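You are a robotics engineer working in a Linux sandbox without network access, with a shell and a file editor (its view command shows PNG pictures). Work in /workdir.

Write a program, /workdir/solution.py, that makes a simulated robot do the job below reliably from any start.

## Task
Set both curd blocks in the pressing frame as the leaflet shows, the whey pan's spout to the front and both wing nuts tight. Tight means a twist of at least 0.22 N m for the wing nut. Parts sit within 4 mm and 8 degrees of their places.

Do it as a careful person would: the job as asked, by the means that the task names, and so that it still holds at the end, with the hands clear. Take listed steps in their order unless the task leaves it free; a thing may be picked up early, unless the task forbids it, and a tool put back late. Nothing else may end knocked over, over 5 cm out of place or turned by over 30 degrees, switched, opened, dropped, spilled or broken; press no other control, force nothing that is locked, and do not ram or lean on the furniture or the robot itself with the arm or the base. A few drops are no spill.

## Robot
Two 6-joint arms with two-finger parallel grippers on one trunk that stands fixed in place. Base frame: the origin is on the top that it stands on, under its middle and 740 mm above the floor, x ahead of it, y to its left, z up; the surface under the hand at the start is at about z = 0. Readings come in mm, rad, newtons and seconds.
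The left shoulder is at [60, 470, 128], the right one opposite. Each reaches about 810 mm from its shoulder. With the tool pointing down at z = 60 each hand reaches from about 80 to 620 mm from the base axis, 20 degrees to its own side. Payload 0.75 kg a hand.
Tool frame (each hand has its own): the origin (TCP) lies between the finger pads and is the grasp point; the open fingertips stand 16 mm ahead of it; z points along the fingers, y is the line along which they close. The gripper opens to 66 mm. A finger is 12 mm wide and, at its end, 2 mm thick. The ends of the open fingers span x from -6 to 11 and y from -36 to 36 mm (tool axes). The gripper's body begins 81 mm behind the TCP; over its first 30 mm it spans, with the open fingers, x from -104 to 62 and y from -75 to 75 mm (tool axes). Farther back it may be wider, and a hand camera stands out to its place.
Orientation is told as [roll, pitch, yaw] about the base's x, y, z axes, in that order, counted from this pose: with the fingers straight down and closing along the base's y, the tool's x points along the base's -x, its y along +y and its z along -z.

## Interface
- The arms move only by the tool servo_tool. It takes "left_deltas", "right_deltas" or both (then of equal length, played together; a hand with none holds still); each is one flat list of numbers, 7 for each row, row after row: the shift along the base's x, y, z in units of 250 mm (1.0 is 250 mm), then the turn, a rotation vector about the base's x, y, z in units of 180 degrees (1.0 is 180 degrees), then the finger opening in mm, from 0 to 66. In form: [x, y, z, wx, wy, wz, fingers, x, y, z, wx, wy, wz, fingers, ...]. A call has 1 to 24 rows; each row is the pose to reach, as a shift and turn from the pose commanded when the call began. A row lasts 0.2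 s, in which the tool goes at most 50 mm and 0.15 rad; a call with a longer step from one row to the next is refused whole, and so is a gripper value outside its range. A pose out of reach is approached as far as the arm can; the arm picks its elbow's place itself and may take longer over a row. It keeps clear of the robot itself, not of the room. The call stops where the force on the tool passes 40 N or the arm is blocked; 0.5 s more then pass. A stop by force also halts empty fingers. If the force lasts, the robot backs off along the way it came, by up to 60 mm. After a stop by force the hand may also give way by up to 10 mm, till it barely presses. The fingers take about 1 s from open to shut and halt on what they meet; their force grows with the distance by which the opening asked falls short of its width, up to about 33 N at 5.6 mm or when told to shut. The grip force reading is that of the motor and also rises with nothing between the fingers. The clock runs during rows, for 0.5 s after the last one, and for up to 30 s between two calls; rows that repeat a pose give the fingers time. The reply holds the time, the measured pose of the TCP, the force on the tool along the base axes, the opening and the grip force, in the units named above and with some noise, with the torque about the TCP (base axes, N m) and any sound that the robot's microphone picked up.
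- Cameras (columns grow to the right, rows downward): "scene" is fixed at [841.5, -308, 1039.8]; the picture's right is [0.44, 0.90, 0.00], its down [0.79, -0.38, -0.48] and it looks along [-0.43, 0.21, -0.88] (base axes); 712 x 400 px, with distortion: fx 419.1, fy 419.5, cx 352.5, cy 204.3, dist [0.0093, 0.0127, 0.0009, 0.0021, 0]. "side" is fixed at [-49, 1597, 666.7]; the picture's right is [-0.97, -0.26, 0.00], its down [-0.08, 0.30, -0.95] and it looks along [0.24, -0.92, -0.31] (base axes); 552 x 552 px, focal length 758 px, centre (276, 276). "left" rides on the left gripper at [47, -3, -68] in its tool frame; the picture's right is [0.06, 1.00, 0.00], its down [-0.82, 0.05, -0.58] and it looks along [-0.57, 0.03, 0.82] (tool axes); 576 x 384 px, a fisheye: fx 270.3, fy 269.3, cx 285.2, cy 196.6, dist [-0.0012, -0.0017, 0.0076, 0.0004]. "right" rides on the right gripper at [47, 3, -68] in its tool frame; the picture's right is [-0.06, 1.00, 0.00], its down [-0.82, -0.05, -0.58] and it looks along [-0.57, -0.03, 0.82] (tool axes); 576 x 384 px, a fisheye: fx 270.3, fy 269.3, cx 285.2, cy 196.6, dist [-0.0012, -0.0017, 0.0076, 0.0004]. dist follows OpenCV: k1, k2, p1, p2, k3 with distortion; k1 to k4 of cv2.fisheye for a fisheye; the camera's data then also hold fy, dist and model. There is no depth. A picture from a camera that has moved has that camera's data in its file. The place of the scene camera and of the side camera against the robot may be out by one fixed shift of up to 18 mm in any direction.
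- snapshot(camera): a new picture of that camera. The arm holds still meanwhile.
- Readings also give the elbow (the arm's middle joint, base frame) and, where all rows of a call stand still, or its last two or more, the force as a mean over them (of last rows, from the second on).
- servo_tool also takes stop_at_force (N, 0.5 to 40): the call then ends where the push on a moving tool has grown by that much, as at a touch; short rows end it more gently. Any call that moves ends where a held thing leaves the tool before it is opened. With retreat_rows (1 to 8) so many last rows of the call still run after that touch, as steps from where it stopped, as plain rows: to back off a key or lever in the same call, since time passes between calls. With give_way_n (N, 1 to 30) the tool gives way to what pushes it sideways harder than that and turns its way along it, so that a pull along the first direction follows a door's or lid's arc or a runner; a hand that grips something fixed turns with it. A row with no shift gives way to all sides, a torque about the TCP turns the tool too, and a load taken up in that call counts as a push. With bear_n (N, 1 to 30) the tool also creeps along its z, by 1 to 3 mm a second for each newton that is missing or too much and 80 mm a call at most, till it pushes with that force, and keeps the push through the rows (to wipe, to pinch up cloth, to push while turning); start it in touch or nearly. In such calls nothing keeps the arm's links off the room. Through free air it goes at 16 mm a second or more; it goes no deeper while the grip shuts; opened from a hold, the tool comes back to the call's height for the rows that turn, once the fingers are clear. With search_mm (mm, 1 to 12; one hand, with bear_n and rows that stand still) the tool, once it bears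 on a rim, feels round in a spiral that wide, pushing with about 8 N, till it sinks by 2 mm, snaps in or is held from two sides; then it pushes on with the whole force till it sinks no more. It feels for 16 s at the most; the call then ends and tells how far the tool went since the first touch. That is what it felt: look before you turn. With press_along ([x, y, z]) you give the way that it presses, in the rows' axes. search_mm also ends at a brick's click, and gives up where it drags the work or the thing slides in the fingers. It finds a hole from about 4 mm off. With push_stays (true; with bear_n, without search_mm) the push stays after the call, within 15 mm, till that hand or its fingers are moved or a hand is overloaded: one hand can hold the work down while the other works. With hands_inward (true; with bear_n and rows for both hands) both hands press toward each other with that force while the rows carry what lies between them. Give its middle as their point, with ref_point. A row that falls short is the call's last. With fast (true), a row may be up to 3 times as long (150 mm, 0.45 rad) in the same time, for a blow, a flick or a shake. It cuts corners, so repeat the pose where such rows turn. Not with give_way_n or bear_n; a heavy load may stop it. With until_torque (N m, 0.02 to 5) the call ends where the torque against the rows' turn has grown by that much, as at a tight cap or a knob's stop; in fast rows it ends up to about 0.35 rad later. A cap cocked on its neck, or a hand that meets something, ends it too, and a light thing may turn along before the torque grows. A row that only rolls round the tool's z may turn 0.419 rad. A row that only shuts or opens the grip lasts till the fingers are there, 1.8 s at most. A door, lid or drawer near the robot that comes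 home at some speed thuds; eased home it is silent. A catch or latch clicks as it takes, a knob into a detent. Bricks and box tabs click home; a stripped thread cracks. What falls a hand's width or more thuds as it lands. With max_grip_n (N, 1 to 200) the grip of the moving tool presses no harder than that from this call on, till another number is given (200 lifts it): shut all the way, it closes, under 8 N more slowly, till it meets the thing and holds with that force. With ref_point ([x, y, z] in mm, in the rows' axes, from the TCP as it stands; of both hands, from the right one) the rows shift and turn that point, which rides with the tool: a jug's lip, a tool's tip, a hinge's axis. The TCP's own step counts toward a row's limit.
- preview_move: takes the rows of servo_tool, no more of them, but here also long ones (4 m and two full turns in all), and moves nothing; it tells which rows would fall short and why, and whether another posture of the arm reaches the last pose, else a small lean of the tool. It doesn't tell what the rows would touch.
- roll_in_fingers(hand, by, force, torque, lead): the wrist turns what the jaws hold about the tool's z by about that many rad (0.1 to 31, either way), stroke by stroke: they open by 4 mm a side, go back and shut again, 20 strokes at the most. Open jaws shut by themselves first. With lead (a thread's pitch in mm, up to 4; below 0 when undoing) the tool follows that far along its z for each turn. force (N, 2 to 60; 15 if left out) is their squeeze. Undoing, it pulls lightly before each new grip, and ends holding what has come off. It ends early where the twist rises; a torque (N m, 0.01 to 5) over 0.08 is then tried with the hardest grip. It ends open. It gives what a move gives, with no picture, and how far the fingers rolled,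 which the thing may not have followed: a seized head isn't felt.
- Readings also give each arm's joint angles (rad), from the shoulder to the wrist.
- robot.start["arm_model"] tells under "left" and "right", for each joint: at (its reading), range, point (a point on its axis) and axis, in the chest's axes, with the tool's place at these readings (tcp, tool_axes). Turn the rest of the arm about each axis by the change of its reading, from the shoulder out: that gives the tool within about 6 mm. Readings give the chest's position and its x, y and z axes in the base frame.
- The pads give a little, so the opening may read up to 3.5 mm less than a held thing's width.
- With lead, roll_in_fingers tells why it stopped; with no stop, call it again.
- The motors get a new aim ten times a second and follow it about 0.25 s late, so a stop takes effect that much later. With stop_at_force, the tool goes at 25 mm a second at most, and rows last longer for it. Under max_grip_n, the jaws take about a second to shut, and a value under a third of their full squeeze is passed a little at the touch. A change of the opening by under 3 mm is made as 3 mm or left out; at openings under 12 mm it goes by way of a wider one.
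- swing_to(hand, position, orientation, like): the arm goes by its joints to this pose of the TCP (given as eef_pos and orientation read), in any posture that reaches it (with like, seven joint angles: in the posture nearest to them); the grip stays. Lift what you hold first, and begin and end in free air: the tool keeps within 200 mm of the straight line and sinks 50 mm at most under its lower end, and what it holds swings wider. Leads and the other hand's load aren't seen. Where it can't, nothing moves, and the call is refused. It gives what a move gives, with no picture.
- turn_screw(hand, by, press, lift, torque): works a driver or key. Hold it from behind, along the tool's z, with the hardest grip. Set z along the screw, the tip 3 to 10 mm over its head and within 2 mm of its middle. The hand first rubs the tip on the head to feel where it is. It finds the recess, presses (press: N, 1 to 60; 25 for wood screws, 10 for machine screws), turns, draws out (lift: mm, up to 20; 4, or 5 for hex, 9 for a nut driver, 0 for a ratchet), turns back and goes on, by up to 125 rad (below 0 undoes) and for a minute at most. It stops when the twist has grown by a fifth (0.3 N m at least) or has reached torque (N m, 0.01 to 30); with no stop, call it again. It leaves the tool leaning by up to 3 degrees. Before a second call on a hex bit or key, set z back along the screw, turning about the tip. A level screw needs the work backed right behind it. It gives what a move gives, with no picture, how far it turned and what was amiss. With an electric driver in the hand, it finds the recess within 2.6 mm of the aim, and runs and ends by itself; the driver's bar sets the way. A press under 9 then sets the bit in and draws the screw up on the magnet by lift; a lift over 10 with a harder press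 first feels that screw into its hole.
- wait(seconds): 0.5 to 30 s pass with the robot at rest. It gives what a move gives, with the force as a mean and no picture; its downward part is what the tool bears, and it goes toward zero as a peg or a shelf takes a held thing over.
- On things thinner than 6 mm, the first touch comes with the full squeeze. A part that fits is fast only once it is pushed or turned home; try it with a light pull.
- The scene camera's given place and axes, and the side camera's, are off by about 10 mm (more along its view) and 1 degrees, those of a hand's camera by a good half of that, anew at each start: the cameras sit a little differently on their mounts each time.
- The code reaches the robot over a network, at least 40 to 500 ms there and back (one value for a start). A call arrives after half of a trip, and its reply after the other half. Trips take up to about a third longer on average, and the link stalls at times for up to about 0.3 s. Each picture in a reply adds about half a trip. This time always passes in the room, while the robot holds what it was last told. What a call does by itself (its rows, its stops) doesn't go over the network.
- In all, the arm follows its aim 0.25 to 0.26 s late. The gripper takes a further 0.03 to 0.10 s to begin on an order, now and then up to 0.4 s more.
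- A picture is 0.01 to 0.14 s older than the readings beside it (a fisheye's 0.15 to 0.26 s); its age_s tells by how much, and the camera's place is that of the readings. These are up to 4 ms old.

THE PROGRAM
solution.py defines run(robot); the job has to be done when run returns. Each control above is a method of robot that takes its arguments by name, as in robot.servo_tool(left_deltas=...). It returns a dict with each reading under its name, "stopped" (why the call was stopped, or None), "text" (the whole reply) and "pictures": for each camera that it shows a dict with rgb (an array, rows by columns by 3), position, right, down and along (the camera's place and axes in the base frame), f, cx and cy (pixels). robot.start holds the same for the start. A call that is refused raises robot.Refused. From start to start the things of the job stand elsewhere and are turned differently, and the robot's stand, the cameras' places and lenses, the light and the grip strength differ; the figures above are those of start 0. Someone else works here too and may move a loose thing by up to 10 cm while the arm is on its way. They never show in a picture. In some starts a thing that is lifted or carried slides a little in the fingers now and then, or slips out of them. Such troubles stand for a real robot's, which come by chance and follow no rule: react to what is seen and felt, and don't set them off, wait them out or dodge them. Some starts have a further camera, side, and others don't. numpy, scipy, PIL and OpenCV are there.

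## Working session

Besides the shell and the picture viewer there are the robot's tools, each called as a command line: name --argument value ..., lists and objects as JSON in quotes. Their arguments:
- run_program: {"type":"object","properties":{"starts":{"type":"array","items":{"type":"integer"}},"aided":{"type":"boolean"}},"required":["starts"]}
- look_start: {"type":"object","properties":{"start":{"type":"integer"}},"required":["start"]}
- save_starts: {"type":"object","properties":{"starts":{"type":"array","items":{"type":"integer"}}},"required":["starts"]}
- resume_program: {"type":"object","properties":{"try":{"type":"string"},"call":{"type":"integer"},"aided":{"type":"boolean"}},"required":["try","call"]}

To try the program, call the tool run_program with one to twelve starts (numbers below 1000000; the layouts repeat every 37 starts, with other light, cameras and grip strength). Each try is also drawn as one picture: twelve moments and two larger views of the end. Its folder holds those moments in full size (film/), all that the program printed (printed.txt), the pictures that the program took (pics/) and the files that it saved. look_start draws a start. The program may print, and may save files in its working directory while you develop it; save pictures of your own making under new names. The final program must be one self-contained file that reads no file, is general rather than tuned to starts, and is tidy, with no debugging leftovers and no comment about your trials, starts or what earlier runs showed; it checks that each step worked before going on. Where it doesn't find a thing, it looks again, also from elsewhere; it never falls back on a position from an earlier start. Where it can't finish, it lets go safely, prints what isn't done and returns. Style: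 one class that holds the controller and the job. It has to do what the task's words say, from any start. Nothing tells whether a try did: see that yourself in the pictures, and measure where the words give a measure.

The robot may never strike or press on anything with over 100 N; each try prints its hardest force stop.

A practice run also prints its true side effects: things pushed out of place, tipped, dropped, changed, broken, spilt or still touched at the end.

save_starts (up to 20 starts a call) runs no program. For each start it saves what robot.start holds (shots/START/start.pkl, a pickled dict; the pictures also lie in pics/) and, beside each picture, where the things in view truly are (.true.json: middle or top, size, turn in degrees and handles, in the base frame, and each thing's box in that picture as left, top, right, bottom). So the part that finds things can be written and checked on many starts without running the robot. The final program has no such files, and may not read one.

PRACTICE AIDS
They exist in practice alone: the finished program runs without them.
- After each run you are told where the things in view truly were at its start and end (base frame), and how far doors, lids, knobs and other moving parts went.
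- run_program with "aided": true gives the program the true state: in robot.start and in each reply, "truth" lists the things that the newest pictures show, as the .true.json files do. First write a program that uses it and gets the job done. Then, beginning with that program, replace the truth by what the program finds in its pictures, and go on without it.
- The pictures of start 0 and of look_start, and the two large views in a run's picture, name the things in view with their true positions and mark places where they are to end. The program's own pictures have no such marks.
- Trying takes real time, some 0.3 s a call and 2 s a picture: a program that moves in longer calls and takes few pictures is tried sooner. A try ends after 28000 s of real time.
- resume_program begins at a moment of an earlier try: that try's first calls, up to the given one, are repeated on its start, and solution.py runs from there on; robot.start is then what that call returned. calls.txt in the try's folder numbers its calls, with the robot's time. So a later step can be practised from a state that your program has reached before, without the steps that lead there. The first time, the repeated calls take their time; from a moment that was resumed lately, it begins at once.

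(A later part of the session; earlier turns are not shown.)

```bash
cd /workdir/src; cat 3_sight.py
```

```text
# ---------------------------------------------------------------- the controller

JOINT_ERROR = np.array([0.02, 0.01, 0.01, 0.05, 0.04, 0.05])
JOINT_SLACK = np.array([0.0015, 0.0015, 0.0015, 0.004, 0.004, 0.004])
MOUNT_ERROR = np.array([3.5, 3.5, 6, 0.008, 0.008, 0.008])
ROW_UNITS = np.array([250, 250, 250, np.pi, np.pi, np.pi])

# Where a hand looks round from: azimuth and radius from its shoulder, and roll.
OUTLOOKS = ((0.45, 330, 0), (-0.2, 300, 0), (0.5, 170, 0), (1.3, 280, 0), (0.9, 360, 0))
MORE_OUTLOOKS = ((1.9, 170, 0), (0.65, 400, 0.6), (0.1, 400, -0.5), (-0.6, 190, 0),
                 (1.1, 170, -0.5))
TALLEST_PART = 68.0

# To count as found, the large things must show this share of their outline, with so many points
# on it, and so much of that must fit.
PROOF = {'frame': (0.45, 60, 0.72), 'leaflet': (0.5, 55, 0.86)}
PACES = (12, 36, 14)
APPROACH = 30.0
RELAY_COST = 1.5

# Where a part is offered to its seat, one try after another, in units of its play.
OFFERS = 0.8 * np.array([(0, 0), (0, 0), (1, 0), (-1, 0), (0, 1), (0, -1)])

# A nut is turned by its wings, with the fingers half open like a fork. They turn freely by
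# FORK_PLAY from square across the wings, and the wrist turns up to STROKE_END either way.
FORK_OPENING, FORK_PLAY, STROKE_END = 28.0, 0.75, 2.3
FORK = shift(z=24) @ turn(Z_AXIS, ACROSS) @ DOWNWARD
PITCH = 1.5
TIGHT_TWIST = 0.5


class Slipped(Exception):
    """The held thing has left the fingers."""


class Stuck(Exception):
    """The job cannot go on."""


class CurdPress:
    """Sees, plans, moves the arms and does the job."""

    def __init__(self, robot):
        self.robot = robot
        blocks = (slice(first, first + 6) for first in itertools.count(0, 6))
        self.things = [Record(kind=kind, shape=form, block=next(blocks), base=None, parent=None,
                              trust=-1, fallen=False, votes=0, failures=[])
                       for kind, form in SHAPES.items() for _ in range(form.count)]
        self.frame, self.leaflet, self.pan = self.things[:3]
        self.installed, self.tightened = [], []
        self.arms = [Record(kind='arm', side=side, offset=next(blocks), slack=next(blocks),
                            camera=Record(kind='camera', block=next(blocks)), joints=None,
                            table_colour=None, fingers=FULL_OPENING, load=None, calibrated=False,
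                            adrift=True)
                     for side in SHOULDERS]
        size = next(blocks).start
        self.state, self.doubt = np.zeros(size), np.zeros((size, size))
        self.take_readings(robot.start)
        for arm in self.arms:
            picture = robot.start['pictures'][arm.side]
            height, width = picture['rgb'].shape[:2]
            cells = np.stack(np.mgrid[:height:CELL, :width:CELL][::-1], -1) + (CELL - 1) / 2
            arm.rays = pixel_rays(picture, cells).reshape(-1, 3)
            arm.lit = np.linalg.norm(cells - (width / 2, height / 2), axis=2) < IMAGE_CIRCLE
            arm.mount = inverse(arm.reading) @ camera_frame(picture)
            axes = np.kron(np.eye(2), arm.mount[:3, :3])
            self.admit(arm.camera, arm.mount, arm, axes * MOUNT_ERROR)
            self.doubt[arm.offset, arm.offset] = np.diag(JOINT_ERROR ** 2)
            self.doubt[arm.slack, arm.slack] = np.diag(JOINT_SLACK ** 2)
            arm.aim, arm.leads = arm.reading, LEADS.copy()
            arm.lead_doubt = LEAD_DOUBT[:, None] ** 2 * np.eye(2)

    # ------------------------------------------------------------ the estimate

    def take_readings(self, reply):
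        for arm in self.arms:
            joints = np.delete(reply[arm.side + '_joint angles'], 2) * JOINT_SIGNS[arm.side]
            if arm.joints is not None:
                self.loosen_arm(arm, np.abs(joints - arm.joints).sum())
            rotation = Rotation.from_euler('xyz', reply[arm.side + '_orientation']).as_matrix()
            arm.reading = pose(reply[arm.side + '_eef_pos'], rotation) @ DOWNWARD
            arm.joints, arm.opening = joints, reply[arm.side + '_grip_width']
            arm.force = np.array(reply[arm.side + '_wrist_force'])
            arm.torque = np.array(reply[arm.side + '_torque'])

    def loosen_arm(self, arm, travel):
        """The play of the joints is forgotten as the arm moves."""
        kept = np.exp(-travel)
        self.state[arm.slack] *= kept
        self.doubt[arm.slack] *= kept
        self.doubt[:, arm.slack] *= kept
        self.doubt[arm.slack, arm.slack] += np.diag(JOINT_SLACK ** 2 * (1 - kept ** 2))

    def loosen_waist(self, arm):
        """Allows for an error of the arm's first joint, which would turn all that it has seen."""
        way = np.zeros(len(self.state))
        way[arm.offset.start] = JOINT_ERROR[0]
        for thing in self.known():
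            lever = self.pose_of(thing)[:3, 3] - SHOULDERS[arm.side]
            way[thing.block] = np.r_[np.cross(Z_AXIS, lever), Z_AXIS] * JOINT_ERROR[0]
        self.doubt += np.outer(way, way)

    def admit(self, thing, base, parent, spread):
        """Starts the estimate of a thing anew, at the pose base in its parent's axes."""
        thing.base, thing.parent = base, parent
        self.state[thing.block] = self.doubt[thing.block] = self.doubt[:, thing.block] = 0
        self.loosen(thing, spread)

    def loosen(self, thing, spread):
        """Adds doubt: six standard deviations, or a matrix with one likely change a column."""
        spread = np.diag(spread) if np.ndim(spread) == 1 else spread
        self.doubt[thing.block, thing.block] += spread @ spread.T

    def drift(self, thing, distance, angle):
        """Allows that the thing has slid and turned by about so much on what it rests on."""
        turns = thing.shape.period or toppled(thing.base)
        self.loosen(thing, (distance, distance, 0, 0, 0, angle if turns else 0))

    def hand_over(self, thing, parent):
        """From now on the thing rides with another parent; what is known of it is kept."""
        motion = self.influence(thing) - self.influence(parent)
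        thing.base = inverse(self.pose_of(parent)) @ self.pose_of(thing)
        thing.parent, self.state[thing.block] = parent, 0
        change = np.eye(len(self.state))
        change[thing.block] = np.linalg.solve(self.influence(thing)[:, thing.block], motion)
        self.doubt = change @ self.doubt @ change.T

    def known(self):
        return [thing for thing in self.things if thing.base is not None]

    def joint_errors(self, arm):
        return self.state[arm.offset] + self.state[arm.slack]

    def pose_of(self, item):
        """The true pose of a tool, a camera or a thing."""
        if item is None:
            return np.eye(4)
        if item.kind == 'arm':
            rest = inverse(chain(item.side, item.joints)[-1]) @ item.reading
            return chain(item.side, item.joints + self.joint_errors(item))[-1] @ rest
        return self.pose_of(item.parent) @ self.local_pose(item)

    def local_pose(self, thing):
        return nudged(thing.base, self.state[thing.block])

    def influence(self, item):
        """How each number of the state moves the item, as (motion at the origin, turn)."""
        result = np.zeros((6, len(self.state)))
        if item is not None and item.kind == 'arm':
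            frames = chain(item.side, item.joints + self.joint_errors(item))
            result[:, item.offset] = result[:, item.slack] = joint_twists(frames)
        elif item is not None:
            result, parent = self.influence(item.parent), self.pose_of(item.parent)
            block = np.kron(np.eye(2), parent[:3, :3])
            origin = carry(parent, self.local_pose(item)[:3, 3])
            block[:3, 3:] = cross_matrix(origin) @ block[3:, 3:]
            result[:, item.block] = block
        return result

    def other(self, arm):
        return self.arms[arm is self.arms[0]]

    def posture(self, arm):
        """The true joint angles."""
        return solve_joints(arm.side, arm.reading) + self.joint_errors(arm)

    def bodies(self, arm, without=None):
        """All that stands around this arm, as (shape, pose): the things, then the robot."""
        other = self.other(arm)
        links = chain(other.side, self.posture(other))
        return ([(thing.shape, self.pose_of(thing))
                 for thing in self.known() if thing is not without]
                + [(FINGERS[side], links[6] @ shift(y=side * other.opening / 2)) for side in SIDES]
                + [(PALM, links[6]), (LIMB, links[3]), (LIMB, links[1] @ shift(z=300)),
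                   (FIXTURES, np.eye(4))])

    # ------------------------------------------------------------ sight

    def take_picture(self, arm):
        picture = self.robot.snapshot(camera=arm.side)['pictures'][arm.side]
        self.loosen_arm(arm, 0.03)
        if arm.load and arm.load.kind == 'curd':
            arm.load.shape = squeezed_curd(arm.opening)
        shot = Record(arm=arm, lens=picture, image=picture['rgb'].astype(np.float32))
        self.mask_fingers(shot)
        features = colour_features(picture['rgb'])
        bare = self.free_cells(shot, 0)[0]
        if bare.sum() > 400 or arm.table_colour is None:
            arm.table_colour = np.median(features[CELL // 2::CELL, CELL // 2::CELL][bare], 0)
        shot.likely = likelihoods(features - arm.table_colour)
        shot.grey = unit(np.exp([arm.table_colour[1] + 0.1, 0, arm.table_colour[2] + 0.11]))
        return shot

    def cell_owners(self, shot, bodies):
        camera = self.pose_of(shot.arm.camera)
        owner = cast(camera[:3, 3], shot.arm.rays @ camera[:3, :3].T, bodies)[1]
        return owner.reshape(shot.arm.lit.shape)

    def free_cells(self, shot, height, without=None):
        """Which cells of the picture look onto the table past all that is known, and for each
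        cell the place and the distance at which it meets this height."""
        taken = (self.cell_owners(shot, self.bodies(shot.arm, without)) >= 0).astype(np.uint8)
        camera = self.pose_of(shot.arm.camera)
        rays = (shot.arm.rays @ camera[:3, :3].T).reshape(*taken.shape, 3)
        depth = (camera[2, 3] - height) / np.maximum(-rays[..., 2], 1e-3)
        spots = camera[:2, 3] + rays[..., :2] * depth[..., None]
        return shot.open & (cv2.dilate(taken, np.ones((3, 3))) == 0) & on_table(spots), spots, depth

    def mask_fingers(self, shot):
        tool, half = self.pose_of(shot.arm), shot.arm.opening / 2
        fingers = [(FINGERS[side], tool @ shift(y=side * half)) for side in SIDES]
        free = (self.cell_owners(shot, fingers) < 0) & shot.arm.lit
        shot.open = cv2.erode(free.astype(np.uint8), np.ones((3, 3)), borderValue=0) > 0

    def trace(self, shot, item, samples):
        """An outline in the picture from rows of point, tangent and outward direction."""
        view = inverse(self.pose_of(shot.arm.camera)) @ self.pose_of(item)
        points = samples[:, :3]
        pixels, along, out = (project(shot.lens, carry(view, points + 0.1 * way))
                              for way in (0, samples[:, 3:6], samples[:, 6:9]))
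        normals = unit(along - pixels)[:, ::-1] * (1, -1)
        normals *= np.sign(((out - pixels) * normals).sum(1))[:, None]
        return Record(item=item, points=points, pixels=pixels, normals=normals,
                      inner=samples[:, 9].astype(int), outer=np.full(len(points), TABLE))

    @staticmethod
    def select(outline, keep):
        for name in ('points', 'pixels', 'normals', 'inner', 'outer'):
            setattr(outline, name, getattr(outline, name)[keep])

    def finger_outline(self, shot):
        rows = []
        for side, (first, last, outward, count) in itertools.product(SIDES, FINGER_EDGES):
            along = unit(np.subtract(last, first))
            out = unit(np.cross(along, np.subtract(first, shot.arm.mount[:3, 3]))) * outward
            for point in np.linspace(first, last, count + 2)[1:-1] + (0, shot.arm.opening / 2, 0):
                rows.append(np.r_[np.r_[point, along, out] * np.tile((1, side, 1), 3), BLACK])
        return self.trace(shot, shot.arm, np.array(rows))

    def outlines(self, shot, items):
        """The outlines that the items should show, each point with the materials beside it."""
        if not items or items[0] is shot.arm:
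            return [self.finger_outline(shot) for _ in items]
        camera, result = self.pose_of(shot.arm.camera), []
        for thing in items:
            eye = carry(inverse(self.pose_of(thing)), camera[:3, 3])
            spacing = max(np.linalg.norm(eye - thing.shape.middle), 70) * 4 / shot.lens['f']
            pieces = [(silhouette(solid, eye, spacing), solid.material)
                      for solid in thing.shape.solids if solid.material != OTHER]
            samples = np.vstack([np.c_[piece, np.full(len(piece), material)]
                                 for piece, material in pieces])
            outline = self.trace(shot, thing, samples[samples[:, 2] < thing.shape.distinct])
            seen = in_view(shot, outline.pixels)
            outline.share = seen.sum() / max(len(seen), 1)
            self.select(outline, seen)
            result.append(outline)
        where = np.vstack([o.pixels[:, None] + o.normals[:, None] * [[-2.2], [-.8], [.8], [2.2]]
                           for o in result])
        rays = pixel_rays(shot.lens, where).reshape(-1, 3) @ camera[:3, :3].T
        cuts = np.cumsum([len(outline.points) for outline in result])[:-1]
        materials, owners = (np.split(a.reshape(-1, 4), cuts)
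                             for a in cast(camera[:3, 3], rays, self.bodies(shot.arm)))
        numbers = [id(thing) for thing in self.known()]
        for outline, material, owner in zip(result, materials, owners):
            outline.outer = material[:, 3]
            self.select(outline, (owner[:, 1] == numbers.index(id(outline.item)))
                        & (material[:, 0] == outline.inner) & (material[:, 1] == outline.inner)
                        & (material[:, 2] == outline.outer) & (outline.outer != outline.inner)
                        & ~np.isin([outline.inner, outline.outer], (WHITE, CREAM)).all(0))
        return [outline for outline in result if len(outline.points) >= 6]

    def linearise(self, shot, outline):
        """The outline's pixels now, how they change with a relative twist, and its distances."""
        camera = self.pose_of(shot.arm.camera)
        world = carry(self.pose_of(outline.item), outline.points)
        local = carry(inverse(camera), world)
        pixels = project(shot.lens, local)
        slopes = (project(shot.lens, local[:, None] + 0.01 * camera[:3, :3]) - pixels[:, None])
        slopes = slopes.transpose(0, 2, 1) * 100
        slopes = np.concatenate([slopes, np.cross(world[:, None], slopes)], 2)
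        return pixels, slopes, np.linalg.norm(local, axis=1)

    def sweep(self, shot, outlines, doubt):
        """Tries a grid along the three widest directions of doubt and moves the estimate to the
        best fit. Gives the doubt that is left and that fit, or None if there is no need."""
        camera = self.influence(shot.arm.camera)
        slopes = np.vstack([self.linearise(shot, o)[1] @ (self.influence(o.item) - camera)
                            for o in outlines])
        columns = [np.concatenate([getattr(outline, name) for outline in outlines])
                   for name in ('pixels', 'normals', 'inner', 'outer')]
        pick = np.nonzero((columns[2] != SHINY) & (columns[3] != SHINY))[0]
        if len(pick) < 10:
            return None
        pick = pick[::len(pick) // 140 + 1]
        pixels, normals, inner, outer = (column[pick] for column in columns)
        slopes = slopes[pick].reshape(-1, len(self.state))
        variances, modes = np.linalg.eigh(slopes @ doubt @ slopes.T)
        peaks = np.linalg.norm(modes.reshape(len(pixels), 2, -1), axis=1).max(0)
        widths = np.sqrt(np.maximum(variances, 0)) * peaks
        top = np.argsort(-widths)[:3]
        if widths[top[0]] < 2.5:
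            return None
        steps = np.maximum(widths[top] * 0.28, 3.5)
        counts = np.rint(2.8 * widths[top] / steps)
        grid = np.array(list(itertools.product(*(np.arange(-n, n + 1) for n in counts)))) * steps
        grid = grid[np.linalg.norm(grid / (widths[top] + 0.1), axis=1) < 3.5]
        moved = (grid @ (modes[:, top] / peaks[top]).T).reshape(len(grid), -1, 2) + pixels
        score = 0
        for side in SIDES:
            where = moved + side * normals * (2.5 if side < 0 else 0.5 * steps[0] + 1)
            score = score + side * contrast(shot, outer, inner, where) / 4
        if outlines[0].item is not shot.arm:
            score = score * in_view(shot, moved)
        score = score.mean(1)
        best = np.argmax(score * (1 - 0.01 * ((grid / (widths[top] + 0.1)) ** 2).sum(1)))
        rows = (modes[:, top] * peaks[top]).T @ slopes
        gain = doubt @ rows.T / (widths[top] ** 2 + (0.5 * steps) ** 2)
        self.state = self.state + gain @ grid[best] * (1 + (0.5 * steps / widths[top]).min() ** 2)
        return doubt - gain @ rows @ doubt, score[best]

    def solve(self, shot, outlines, prior, tolerance):
        """One step of the Kalman update from matched edges; gives the doubt that is left."""
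        camera = self.influence(shot.arm.camera)
        information, pull = np.zeros_like(self.doubt), np.zeros_like(self.state)
        for outline in outlines:
            pixels, slopes, distances = self.linearise(shot, outline)
            miss = ((pixels - outline.found) * outline.normals).sum(1)
            across = (slopes * outline.normals[..., None]).sum(1)
            noise = np.hypot(0.6, 0.25 * shot.lens['f'] / distances)
            if outline.item is not shot.arm:
                noise = np.hypot(noise, outline.item.shape.ragged * across[:, 2])
            trust = np.clip((outline.score - 0.15) / 0.35, 0, 1)
            weight = trust / noise ** 2 / (1 + (miss / (noise * tolerance)) ** 2) ** 1.5
            weight[outline.inner == SHINY] *= 0.4
            sure = (outline.inner != SHINY) & (outline.outer != SHINY)
            outline.count = sure.sum()
            outline.support = trust[sure & (np.abs(miss) < 2.2 * noise)].sum() / max(sure.sum(), 1)
            # A whole outline may be shifted or swollen a little by light and blur.
            rows = np.c_[across, outline.normals, noise]
            square, slope = rows.T @ (rows * weight[:, None]), rows.T @ (weight * miss)
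            shared = square[:6, 6:] @ np.linalg.inv(square[6:, 6:] + np.diag((12., 12., 4.)))
            square, slope = square[:6, :6] - shared @ square[6:, :6], slope[:6] - shared @ slope[6:]
            motion = self.influence(outline.item) - camera
            information += motion.T @ square @ motion
            pull += motion.T @ (square @ motion @ (self.state - prior) - slope)
        doubt = np.linalg.solve(np.eye(len(prior)) + self.doubt @ information, self.doubt)
        self.state = prior + doubt @ pull
        return (doubt + doubt.T) / 2

    def fit(self, shot, items, least=0.4):
        """Fits the items to the picture, and keeps what those with enough support tell.
        Gives their outlines, each with its support."""
        prior, doubt = self.state.copy(), self.doubt
        outlines = self.outlines(shot, items)
        for _ in range(5):
            swept = self.sweep(shot, outlines, doubt) if outlines else None
            if swept is None:
                break
            doubt, outlines = swept[0], self.outlines(shot, items)
        for reach in (6, 3, 2):
            if reach < 6:
                outlines = self.outlines(shot, items)
            for outline in outlines:
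                match_edges(shot, outline, reach)
            for tolerance in (reach * 0.8, reach * 0.6):
                self.solve(shot, outlines, prior, tolerance)
        self.solve(shot, outlines, prior, 1.2)
        self.doubt = self.solve(shot, [o for o in outlines if o.support >= least], prior, 1.2)
        return outlines

    def sway(self, thing):
        """The ways in which a thing may have moved, one a column: by 1 mm, or tipping by as much.
        A thing that is held tips most easily about the fingers' pads."""
        frame = self.local_pose(thing)
        axes, pivot = frame[:3, :3].T * 0.025, carry(frame, thing.shape.middle)
        if thing.parent is not None and thing.parent.kind == 'arm':
            across = np.cross(Y_AXIS, frame[:3, 2])
            axes, pivot = [0.02 * Y_AXIS, 0.008 * across, 0.015 * frame[:3, 2]], PAD_MIDDLE
        spins = [np.r_[np.cross(axis, frame[:3, 3] - pivot), axis]
                 for axis in axes[:3 if thing.shape.period else 2]]
        return np.c_[np.eye(6)[:, :3], np.transpose(spins)]

    def fit_best(self, shot, cases, judge, enough):
        """Fits all things for each case, a handicap and a function that prepares the estimate,
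        until judge() finds a fit good enough. Keeps the best."""
        best, before = None, (self.state, self.doubt, [thing.base for thing in self.things])

        def restore(state, doubt, bases):
            self.state, self.doubt = state.copy(), doubt.copy()
            for thing, base in zip(self.things, bases):
                thing.base = base

        for handicap, prepare in cases:
            restore(*before)
            prepare()
            parts = [thing for thing in self.known() if thing is not self.leaflet]
            shot.seen = {id(outline.item): outline for outline in self.fit(shot, parts)}
            score = judge() - handicap
            if best is None or score > best[0]:
                best = score, shot.seen, self.state, self.doubt, [t.base for t in self.things]
            if score > enough:
                break
        shot.seen = best[1]
        restore(*best[2:])

    def look(self, arm, watched=None, elsewhere=None):
        """Takes a picture and updates the estimate; shot.seen tells how well each thing fits.
        A watched thing may have been jolted, or, if the fit is much better, lie at the pose
        elsewhere. Otherwise, where nothing fits, the arm may be other than believed."""
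        shot = self.take_picture(arm)
        for thing in self.known():
            if thing.kind in HANDLING:
                self.drift(thing, 0.1, 0.001)

        def jolt():
            if elsewhere is not None:
                self.admit(watched, elsewhere, watched.parent, np.zeros(6))
            self.loosen(watched, 4 * self.sway(watched))

        def unsettle():
            self.doubt[arm.offset, arm.offset] += np.diag(JOINT_ERROR / 2) ** 2

        def agreement():
            supports = [o.support for o in shot.seen.values() if o.count > 12 and o.item.trust > 0]
            return np.mean(supports) if len(supports) > 1 else 1.0

        if watched:
            cases = [(0, tuple), (0.15 if elsewhere is None else 0.3, jolt)]
            self.fit_best(shot, cases, lambda: self.support(shot, watched, 0.45), 0.92)
        else:
            self.fit_best(shot, [(0, tuple), (0.25, unsettle)], agreement, 0.5)
        for outline in shot.seen.values():
            thing = outline.item
            if thing.parent is None and outline.count > 12:
                if outline.support > 0.75:
                    thing.trust = min(thing.trust + 1, 3)
                elif outline.support < 0.5 and outline.share > 0.4:
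                    thing.trust = max(thing.trust - (2 if outline.share > 0.8 else 1), 0)
        if self.pan.parent is None and self.support(shot, self.pan) > 0.45:
            self.check_spout(shot)
        return shot

    def check_spout(self, shot):
        """Counts votes on which side of the pan shows its spout, and turns its model to suit."""
        pan, camera = self.pan, self.pose_of(shot.arm.camera)
        marks = np.array([(side * x, y, 2) for side in SIDES for x in (58, 64, 70) for y in (-4, 4)])
        points = carry(self.pose_of(pan), marks)
        pixels = project(shot.lens, carry(inverse(camera), points))
        clear = cast(camera[:3, 3], unit(points - camera[:3, 3]), self.bodies(shot.arm, pan))[1] < 0
        votes = -np.sign(marks[:, 0]) * contrast(shot, STEEL, TABLE, pixels)
        pan.votes += votes[clear & in_view(shot, pixels)].sum()
        if pan.votes < -3:
            pan.base, pan.votes = pan.base @ turn(Z_AXIS, np.pi), -pan.votes

    def shows_curd(self, shot, seat):
        """Whether a curd's top shows at this pose in a mould, brighter than the wall behind it."""
        view = inverse(self.pose_of(shot.arm.camera)) @ seat
        x, y, _ = -inverse(view)[:3, 3]
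        angles = np.arctan2(y, x) + np.linspace(-1, 1, 9)
        way = np.c_[np.cos(angles), np.sin(angles), 0 * angles]
        pixels = project(shot.lens, carry(view, np.array([10 * way + (0, 0, 46),
                                                          27 * way + (0, 0, 52)])))
        column, row = pixels[:, in_view(shot, pixels).all(0)].T.astype(int)
        light = np.log(shot.image[row, column].sum(2) + 1)
        return len(light) > 2 and np.median(light[:, 0] - light[:, 1]) > 0.1

    def calibrate_fingers(self, shot):
        """Finds where the camera sits on the hand from where the fingers show."""
        outlines = self.fit(shot, [shot.arm], 0.5)
        self.mask_fingers(shot)
        return outlines[0].support >= 0.5

    def blobs(self, shot, thing):
        """Patches of the thing's material that no other thing explains, as points on the table."""
        form = thing.shape
        own = shot.likely[form.solids[0].material]
        rivals = shot.likely[[TABLE, OTHER]].sum(0) + 0.15 * shot.likely[WOOD:SHINY].sum(0)
        chance = own / (own + rivals)
        chance = cv2.resize(chance, shot.open.shape[::-1], interpolation=cv2.INTER_AREA)
        free, spots, depth = self.free_cells(shot, form.solids[0].middle[2], thing)
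        free &= (chance > 0.4) & (depth < 560 + form.size)
        count, labels = cv2.connectedComponents(free.astype(np.uint8))
        areas = np.bincount(labels.ravel(), ((depth * CELL / shot.lens['f']) ** 2).ravel())
        return [spots[labels == label] for label in np.argsort(-areas)
                if label and 0.15 < areas[label] / form.size ** 2 < 14][:6]

    @staticmethod
    def guesses(thing, spots, rest):
        """Poses in which the thing could lie on a patch, toppled by the angle rest."""
        form, centred = thing.shape, shift(*-thing.shape.middle[:2])
        if rest:
            yaws, centred = np.arange(12 if rest < 3 else 1) * np.pi / 6, resting(thing.kind, rest)
        elif thing.kind == 'leaflet':
            foot = spots[:, 0] < np.percentile(spots[:, 0], 3) + 40
            yaws, spots = [-0.2, 0, 0.2], spots[foot] + (76, 0)
        elif form.size < 50 or not form.period:
            yaws = np.arange(0, form.period or 0.1, np.pi / 6)
        else:
            axis = np.linalg.eigh(np.cov(spots.T))[1][:, 0]
            yaws = np.arctan2(axis[1], axis[0]) + np.arange(0, form.period, np.pi / 2)
        return [shift(*spots.mean(0)) @ turn(Z_AXIS, yaw) @ centred for yaw in yaws]

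    def try_patch(self, shot, thing, spots):
        """Takes the thing to lie on the patch if its outline fits there better than before."""
        state, doubt, before = self.state.copy(), self.doubt.copy(), (thing.base, thing.parent)
        width, starts = max(0.25 * thing.shape.size, 0.5 * spots.std(0).max()), []

        def suppose(guess):
            self.state, self.doubt = state.copy(), doubt.copy()
            self.admit(thing, guess, None, (0, 0, 0.1, 0.002, 0.002, 0))
            self.drift(thing, width, 0.15)

        for rest in [0, *(TOPPLING[thing.kind].rests if thing.fallen else ())]:
            ranking = []
            for guess in self.guesses(thing, spots, rest):
                suppose(guess)
                outlines = self.outlines(shot, [thing])
                swept = self.sweep(shot, outlines, self.doubt) if outlines else None
                if swept is not None and swept[1] > 0.2:
                    ranking.append((swept[1], self.pose_of(thing)))
            starts += [guess for _, guess in sorted(ranking, key=lambda entry: -entry[0])[:3]]
        best, (share, count, least) = None, PROOF.get(thing.kind, (0.7, 12, 0.72))
        least = max(least, self.support(shot, thing) + (0.04 if thing.fallen else 0.15))
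        for guess in starts:
            suppose(guess)
            for outline in self.fit(shot, [thing]):
                if (outline.share > share and outline.count > count and outline.support > least
                        and on_table(self.pose_of(thing)[:2, 3])):
                    best, least = (outline, self.state, self.doubt, guess), outline.support
        if best is None:
            self.state, self.doubt, (thing.base, thing.parent) = state, doubt, before
            return False
        shot.seen[id(thing)], self.state, self.doubt, thing.base = best
        thing.trust, thing.votes = 2 if thing is self.leaflet else 1, 0
        return True

    @staticmethod
    def support(shot, thing, unseen=0.0):
        """What share of the thing's outline the picture bears out."""
        return shot.seen[id(thing)].support if id(thing) in shot.seen else unseen

    def discover(self, shot):
        """Seeks in the picture the things whose places are not known or not confirmed."""
        tried = set()
        for thing in sorted(self.things, key=lambda thing: thing.trust):
            doubted = thing.trust < 2 and self.support(shot, thing) < 0.7
            if thing.fallen and thing.parent is None and id(thing) in shot.seen:
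                doubted = self.support(shot, thing) < 0.95
            if doubted and (thing.kind, thing.fallen) not in tried:
                patches = self.blobs(shot, thing)
                if not any(self.try_patch(shot, thing, spots) for spots in patches):
                    tried.add((thing.kind, thing.fallen))
```

```bash
cd /workdir/src; cat 4_motion.py 5_plan.py
```

```text
    # ------------------------------------------------------------ motion

    def command(self, arm, aims, opening, **options):
        """Sends poses of the tool, one a row, and keeps track of what the motors are aimed at.
        Gives the reason if the move was stopped."""
        arm.fingers = opening
        for first in range(0, len(aims), 24):
            rows = [np.r_[difference(aim, arm.aim) / ROW_UNITS, opening]
                    for aim in aims[first:first + 24]]
            reply = self.robot.servo_tool(
                **{arm.side + '_deltas': np.concatenate(rows).tolist()}, **options)
            self.take_readings(reply)
            arm.aim = aims[first + len(rows) - 1]
            if 'now the measured' in reply['text']:
                arm.aim = arm.reading
            stopped = reply['stopped'] or 'out of reach' in reply['text'] and 'out of reach'
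            arm.adrift = arm.adrift or bool(stopped)
            if arm.load and opening == 0 and (arm.opening < arm.least_width
                                              or 'left the tool' in reply['text']):
                raise Slipped
            if stopped:
                return stopped
        return None

    def relax(self, arm):
        """Aims the motors where their joints rest without pulling against their friction.
        After a stop their aim is not known, and only a move to a given pose settles it."""
        joints = solve_joints(arm.side, arm.reading)
        joints += (joint_loads(arm.side, joints) * arm.leads)[:, 0]
        joints = np.clip(joints, *JOINT_RANGE.T)
        aim = chain(arm.side, joints)[6]
        if not arm.adrift:
            self.command(arm, [aim], arm.fingers)
            return
        angles = Rotation.from_matrix((aim @ DOWNWARD)[:3, :3]).as_euler('xyz')
        try:
            self.take_readings(self.robot.swing_to(
                hand=arm.side, position=aim[:3, 3].tolist(), orientation=angles.tolist(),
                like=np.insert(joints * JOINT_SIGNS[arm.side], 2, 0).tolist()))
            arm.aim, arm.adrift = aim, False
        except self.robot.Refused:
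            pass

    def follow(self, arm, postures, hold=1, touching=False, **options):
        """Plays true postures, one a row, with each motor's aim leading by its joint's friction."""
        if arm.adrift:
            self.relax(arm)
        targets = [posture - self.joint_errors(arm) for posture in postures]
        targets = [solve_joints(arm.side, arm.reading)] + targets + targets[-1:] * hold
        lead, aims = solve_joints(arm.side, arm.aim) - targets[0], [arm.aim]
        for before, after in zip(targets, targets[1:]):
            sag, friction = (joint_loads(arm.side, after) * arm.leads).T
            lead = np.clip(lead + 20 * (after - before), sag - friction, sag + friction)
            for target in [before] * (len(aims) == 1) + [after]:
                aims += steps_between(aims[-1], chain(arm.side, target + lead)[6], 48, 0.145)
        stopped = self.command(arm, aims[1:], arm.fingers, **options)
        if not stopped and not touching:
            way = (lead - sag) / friction
            self.learn_leads(arm, np.where(np.abs(way) > 0.9, np.sign(way), 0))
        return stopped

    @staticmethod
    def learn_leads(arm, ways):
        """Corrects the sag and friction of the joints that were last turning, by their ways."""
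        reached = solve_joints(arm.side, arm.reading)
        leads, factors = solve_joints(arm.side, arm.aim) - reached, joint_loads(arm.side, reached)
        for joint in np.nonzero(ways)[0]:
            row = factors[joint] * (1, ways[joint])
            doubt = arm.lead_doubt[joint] + np.diag(0.1 * LEAD_DOUBT[joint]) ** 2
            spread = row @ doubt @ row + LEAD_SCATTER[joint] ** 2
            bound = 3 * np.sqrt(spread)
            surprise = np.clip(leads[joint] - row @ arm.leads[joint], -bound, bound)
            arm.leads[joint] += doubt @ row * surprise / spread
            arm.leads[joint, 1] = max(arm.leads[joint, 1], 0.3 * LEADS[joint, 1])
            arm.lead_doubt[joint] = doubt - np.outer(doubt @ row, doubt @ row) / spread

    @staticmethod
    def paced(side, postures, pace):
        """Postures a row apart along a path, starting and ending gently; pace is in mm a row."""
        postures = np.vstack([np.linspace(a, b, int(np.abs(b - a).max() / 0.1) + 1, False)
                              for a, b in zip(postures, postures[1:])] + [postures[-1]])
        tools = [chain(side, posture)[-1] for posture in postures]
        steps = np.array([difference(b, a) for a, b in zip(tools, tools[1:])])
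        rows = np.maximum(np.linalg.norm(steps[:, :3], axis=1) / pace,
                          np.linalg.norm(steps[:, 3:], axis=1) / 0.11)
        rows = np.r_[0, np.cumsum(rows + 1e-6)]
        count = int(rows[-1]) + (3 if rows[-1] > 1 else 1)
        speeds = np.minimum(np.minimum(np.arange(count) + 1, count - np.arange(count)), 3)
        marks = np.cumsum(speeds) / speeds.sum() * rows[-1]
        return np.array([np.interp(marks, rows, angles) for angles in postures.T]).T

    def travel(self, arm, *legs, **options):
        """Moves along legs of (postures, pace), slowing down between them."""
        rows = [self.posture(arm)]
        for postures, pace in legs:
            if len(postures):
                rows += list(self.paced(arm.side, [rows[-1], *postures], pace))
        return self.follow(arm, rows[1:], **options) if rows[1:] else None

    def glide(self, arm, goal, pace=12, **options):
        """Moves the tool to a pose along a straight line."""
        tools = steps_between(self.pose_of(arm), goal, 15, 0.08)
        return self.travel(arm, ([solve_joints(arm.side, tool) for tool in tools], pace), **options)

    def roll(self, arm, angle, opening, step=0.39, **options):
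        """Sets the fingers, then turns the last joint alone to this angle, by step a row."""
        change = angle - solve_joints(arm.side, arm.aim)[5]
        count = int(abs(change) / step) + 1
        aims = [arm.aim @ turn(Z_AXIS, change * k / count) for k in range(count + 1)]
        size = min(int(3.1 / step), 24)
        for first in range(0, count + 1, size):
            if self.command(arm, aims[first:first + size], opening, **options):
                return True
        return False

    def set_fingers(self, arm, opening, **options):
        return self.command(arm, [arm.aim] * 2, opening, **options)

    @staticmethod
    def outlook(arm, azimuth, radius, roll, tilt=-0.2):
        """A pose of the tool over the table, with the azimuth counted toward the other arm."""
        inward = 1 if arm.side == 'right' else -1
        return (shift(*SHOULDERS[arm.side][:2]) @ turn(Z_AXIS, inward * azimuth)
                @ shift(radius, 0, 290) @ turn(Z_AXIS, inward * roll) @ turn(Y_AXIS, -tilt)
                @ DOWNWARD)

    # ------------------------------------------------------------ planning

    @staticmethod
    def room(side, posture, opening, around, enough, load=None, floor=0.0, factor=1.0):
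        """How far the arm, and the points of its load, stay from the obstacles and the floor.
        The distance from the floor counts so many times."""
        links = chain(side, posture)
        fingers = [FINGER_SKINS[s] + (0, s * opening / 2, 0) for s in SIDES]
        groups = [(carry(links[6], np.vstack(fingers + ([] if load is None else [load]))), 0),
                  (carry(links[6], PALM_SKIN), 6), (carry(links[3], FOREARM_SKIN), 20)]
        for points, allowance in groups:
            enough = min(enough, factor * (points[:, 2].min() - floor - allowance))
            enough = clearance(points, around, enough + allowance) - allowance
        return enough

    def load_points(self, arm):
        return arm.load and carry(self.local_pose(arm.load), SKINS[arm.load.kind])

    def route(self, arm, goal):
        """A free way to a posture: out of the tight spot, across above the loose things, and in.
        Gives these three legs."""
        around, load = obstacles(self.bodies(arm, arm.load)), self.load_points(arm)
        opening = max(arm.opening, arm.fingers)

        def room(posture, enough, floor=0.0):
            return self.room(arm.side, posture, opening, around, enough, load, floor)

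        def free(first, last, margin):
            part, sweep = 0.0, np.abs(last - first) @ (700, 700, 500, 250, 250, 130) + 1
            while part < 1:
                gap = room(first + (last - first) * part, margin + 50, TALLEST_PART)
                if gap < margin:
                    return False
                part += (gap - margin + 14) / sweep
            return True

        def exits(posture, margin):
            tool, need = chain(arm.side, posture)[6], min(0.7 * room(posture, 12) - 0.5, 7)
            inward = unit((SHOULDERS[arm.side] - tool[:3, 3]) * (1, 1, 0))

            def climb(steps, start, length):
                for up in range(0, 301, 15):
                    steps = steps + [nearest_posture(arm.side, shift(z=up) @ start)] * (up > 0)
                    if up and room(steps[-1], 8) < need:
                        return
                    if room(steps[-1], margin, TALLEST_PART) >= margin:
                        yield length + up, steps
                    for way in (inward, -X_AXIS) if not length and up in (15, 60) else ():
                        row = [nearest_posture(arm.side, shift(*way * step + Z_AXIS * up) @ tool)
                               for step in range(20, 121, 20)]
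                        if all(room(step, 8) >= max(need, 6) for step in row):
                            aside = climb(steps + row, chain(arm.side, row[-1])[6], up + 150)
                            yield from itertools.islice(aside, 0, 9, 4)

            return climb([posture], tool, 0)

        for margin in (22, 12):
            ends = [sorted(exits(end, margin), key=lambda way: way[0])
                    for end in (self.posture(arm), goal)]
            pairs = sorted(itertools.product(*(ways[:1] + ways[2::2] for ways in ends)),
                           key=lambda pair: pair[0][0] + pair[1][0])
            for (_, out), (_, back) in pairs:
                if free(out[-1], back[-1], margin):
                    return out[1:], back[-1:], back[-2::-1]
        return None

    def strain(self, arm, tool):
        """How awkward a pose of the tool is for the arm; infinite if it cannot be had."""
        joints = solve_joints(arm.side, tool) - self.joint_errors(arm)
        if not within_range(joints, 0.08):
            return np.inf
        return (2 * max(0.95 - joints[2], 0) + 3 * max(0.7 - joints[2], 0)
                + 2 * max(0.7 - joints[4], 0) + 0.3 * abs(joints[3]) + 0.04 * joints[5] ** 2)

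    def stance(self, arm, thing, frame, grip, heights, around, limit):
        """The best turn of the thing, among those that look alike, for the hand to work at these
        heights over its pose. Gives its cost and that turn, or None if it exceeds the limit."""
        options = []
        step = np.pi if toppled(frame) else thing.shape.period or np.pi / 12
        for angle in np.arange(0, 2 * np.pi - 0.01, step):
            tool = frame @ turn(Z_AXIS, angle) @ grip.tool
            options.append((self.strain(arm, shift(z=heights[-1]) @ tool), angle, tool))
        best = limit, None
        for cost, angle, tool in sorted(options, key=lambda option: option[0]):
            if cost >= best[0]:
                break
            gap = 14
            for height in heights:
                posture = solve_joints(arm.side, shift(z=height) @ tool)
                gap = self.room(arm.side, posture, grip.opening, around, gap, factor=4)
                if gap < 1.5 or cost + 0.012 * (14 - gap) ** 2 >= best[0]:
                    break
            else:
                best = cost + 0.012 * (14 - gap) ** 2, angle
        return best

    def surroundings(self, thing):
        return obstacles([(other.shape, self.pose_of(other)) for other in self.known()
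                          if other is not thing] + [(FIXTURES, np.eye(4))])

    def plan_move(self, thing, source, seat, limit=5.0):
        """The cheapest arm and grip that take the thing from a pose to a seat, or None.
        Those that have failed with this thing before cost more."""
        best, target, around = None, self.seat_pose(seat), self.surroundings(thing)
        grips = (RIGHTING_GRIPS if toppled(source) else GRIPS)[thing.kind]
        for grip, arm in itertools.product(grips, self.arms):
            base = grip.cost + min(1.2, sum(0.2 + 0.3 * (failed.grip is grip)
                                            for failed in thing.failures if failed.arm is arm))
            if grip.tilt > seat.tilt:
                continue
            cost, start = self.stance(arm, thing, source, grip, (0, 15, APPROACH), around,
                                      limit - base)
            if start is not None:
                more, end = self.stance(arm, thing, target, grip, (seat.drop, seat.entry + 15),
                                        around, limit - base - cost)
                if end is not None:
                    limit = base + cost + more
                    best = Record(thing=thing, arm=arm, grip=grip, start=start, end=end,
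                                  seat=seat, cost=limit)
        return best

    def seat_pose(self, seat):
        return self.pose_of(seat.on) @ seat.place

    def free_seats(self, thing, rest=0.0):
        """Places on the table, well apart, where the thing could be put down, its top leaning
        away from the robot by the angle rest; the roomiest and handiest first."""
        around, places, seats = self.surroundings(thing), [], []
        yaws = (-0.8, 0.8) if rest else np.arange(0, thing.shape.period or 0.1, np.pi / 4)
        for x, y, yaw in itertools.product(range(110, 480, 30), range(-330, 331, 30), yaws):
            place = shift(x, y) @ turn(Z_AXIS, yaw) @ resting(thing.kind, rest)
            gap = clearance(carry(place, SKINS[thing.kind]), around, 55)
            if gap > 22:
                places.append((0.01 * np.hypot(x - 210, 0.7 * y) - 0.03 * gap, place))
        for _, place in sorted(places, key=lambda entry: entry[0]):
            if all(np.linalg.norm(difference(place, seat.place) * (1, 1, 1, 0, 0, 80)) > 55
                   for seat in seats):
                seats.append(Record(on=None, place=place, entry=0, drop=0, play=8, tilt=1))
                yield seats[-1]

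    def plan_relay(self, thing, seat, limit, rest=0.0):
        """A move to a free place from which the thing can be taken on to its seat, or None."""
        best, kind = None, thing.kind
        for number, stop in enumerate(self.free_seats(thing, rest)):
            if rest:
                seat = Record(**vars(stop))
                seat.place = stop.place @ inverse(resting(kind, rest)) @ resting(kind, raised(rest))
            onward = Record(cost=0) if rest > 0 else self.plan_move(thing, stop.place, seat, limit)
            first = onward and self.plan_move(thing, self.pose_of(thing), stop, limit - onward.cost)
            if first:
                best, limit = first, first.cost + onward.cost
            if number > (5 if best else 25):
                break
        return best

    def plan(self, things, seat):
        """The next move toward having one of the things on the seat, or None. A toppled thing
        is stood up on the table, a quarter turn at a time, or first laid top toward the robot."""
        upright = [thing for thing in things if not toppled(self.pose_of(thing))]
        plans = [self.plan_move(thing, self.pose_of(thing), seat) for thing in upright]
        best = min(filter(None, plans), key=lambda plan: plan.cost, default=None)
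        if best and best.cost < RELAY_COST + 0.6:
            return best
        for thing in upright:
            relay = self.plan_relay(thing, seat, best.cost - RELAY_COST if best else 8.0)
            if relay:
                return relay
        for thing in things:
            angle = lean(self.pose_of(thing))
            if thing.kind in TOPPLING and toppled(self.pose_of(thing)):
                best = (best or self.plan_relay(thing, seat, 6.0, raised(angle))
                        or self.plan_relay(thing, seat, 8.0, -angle))
        return best
```

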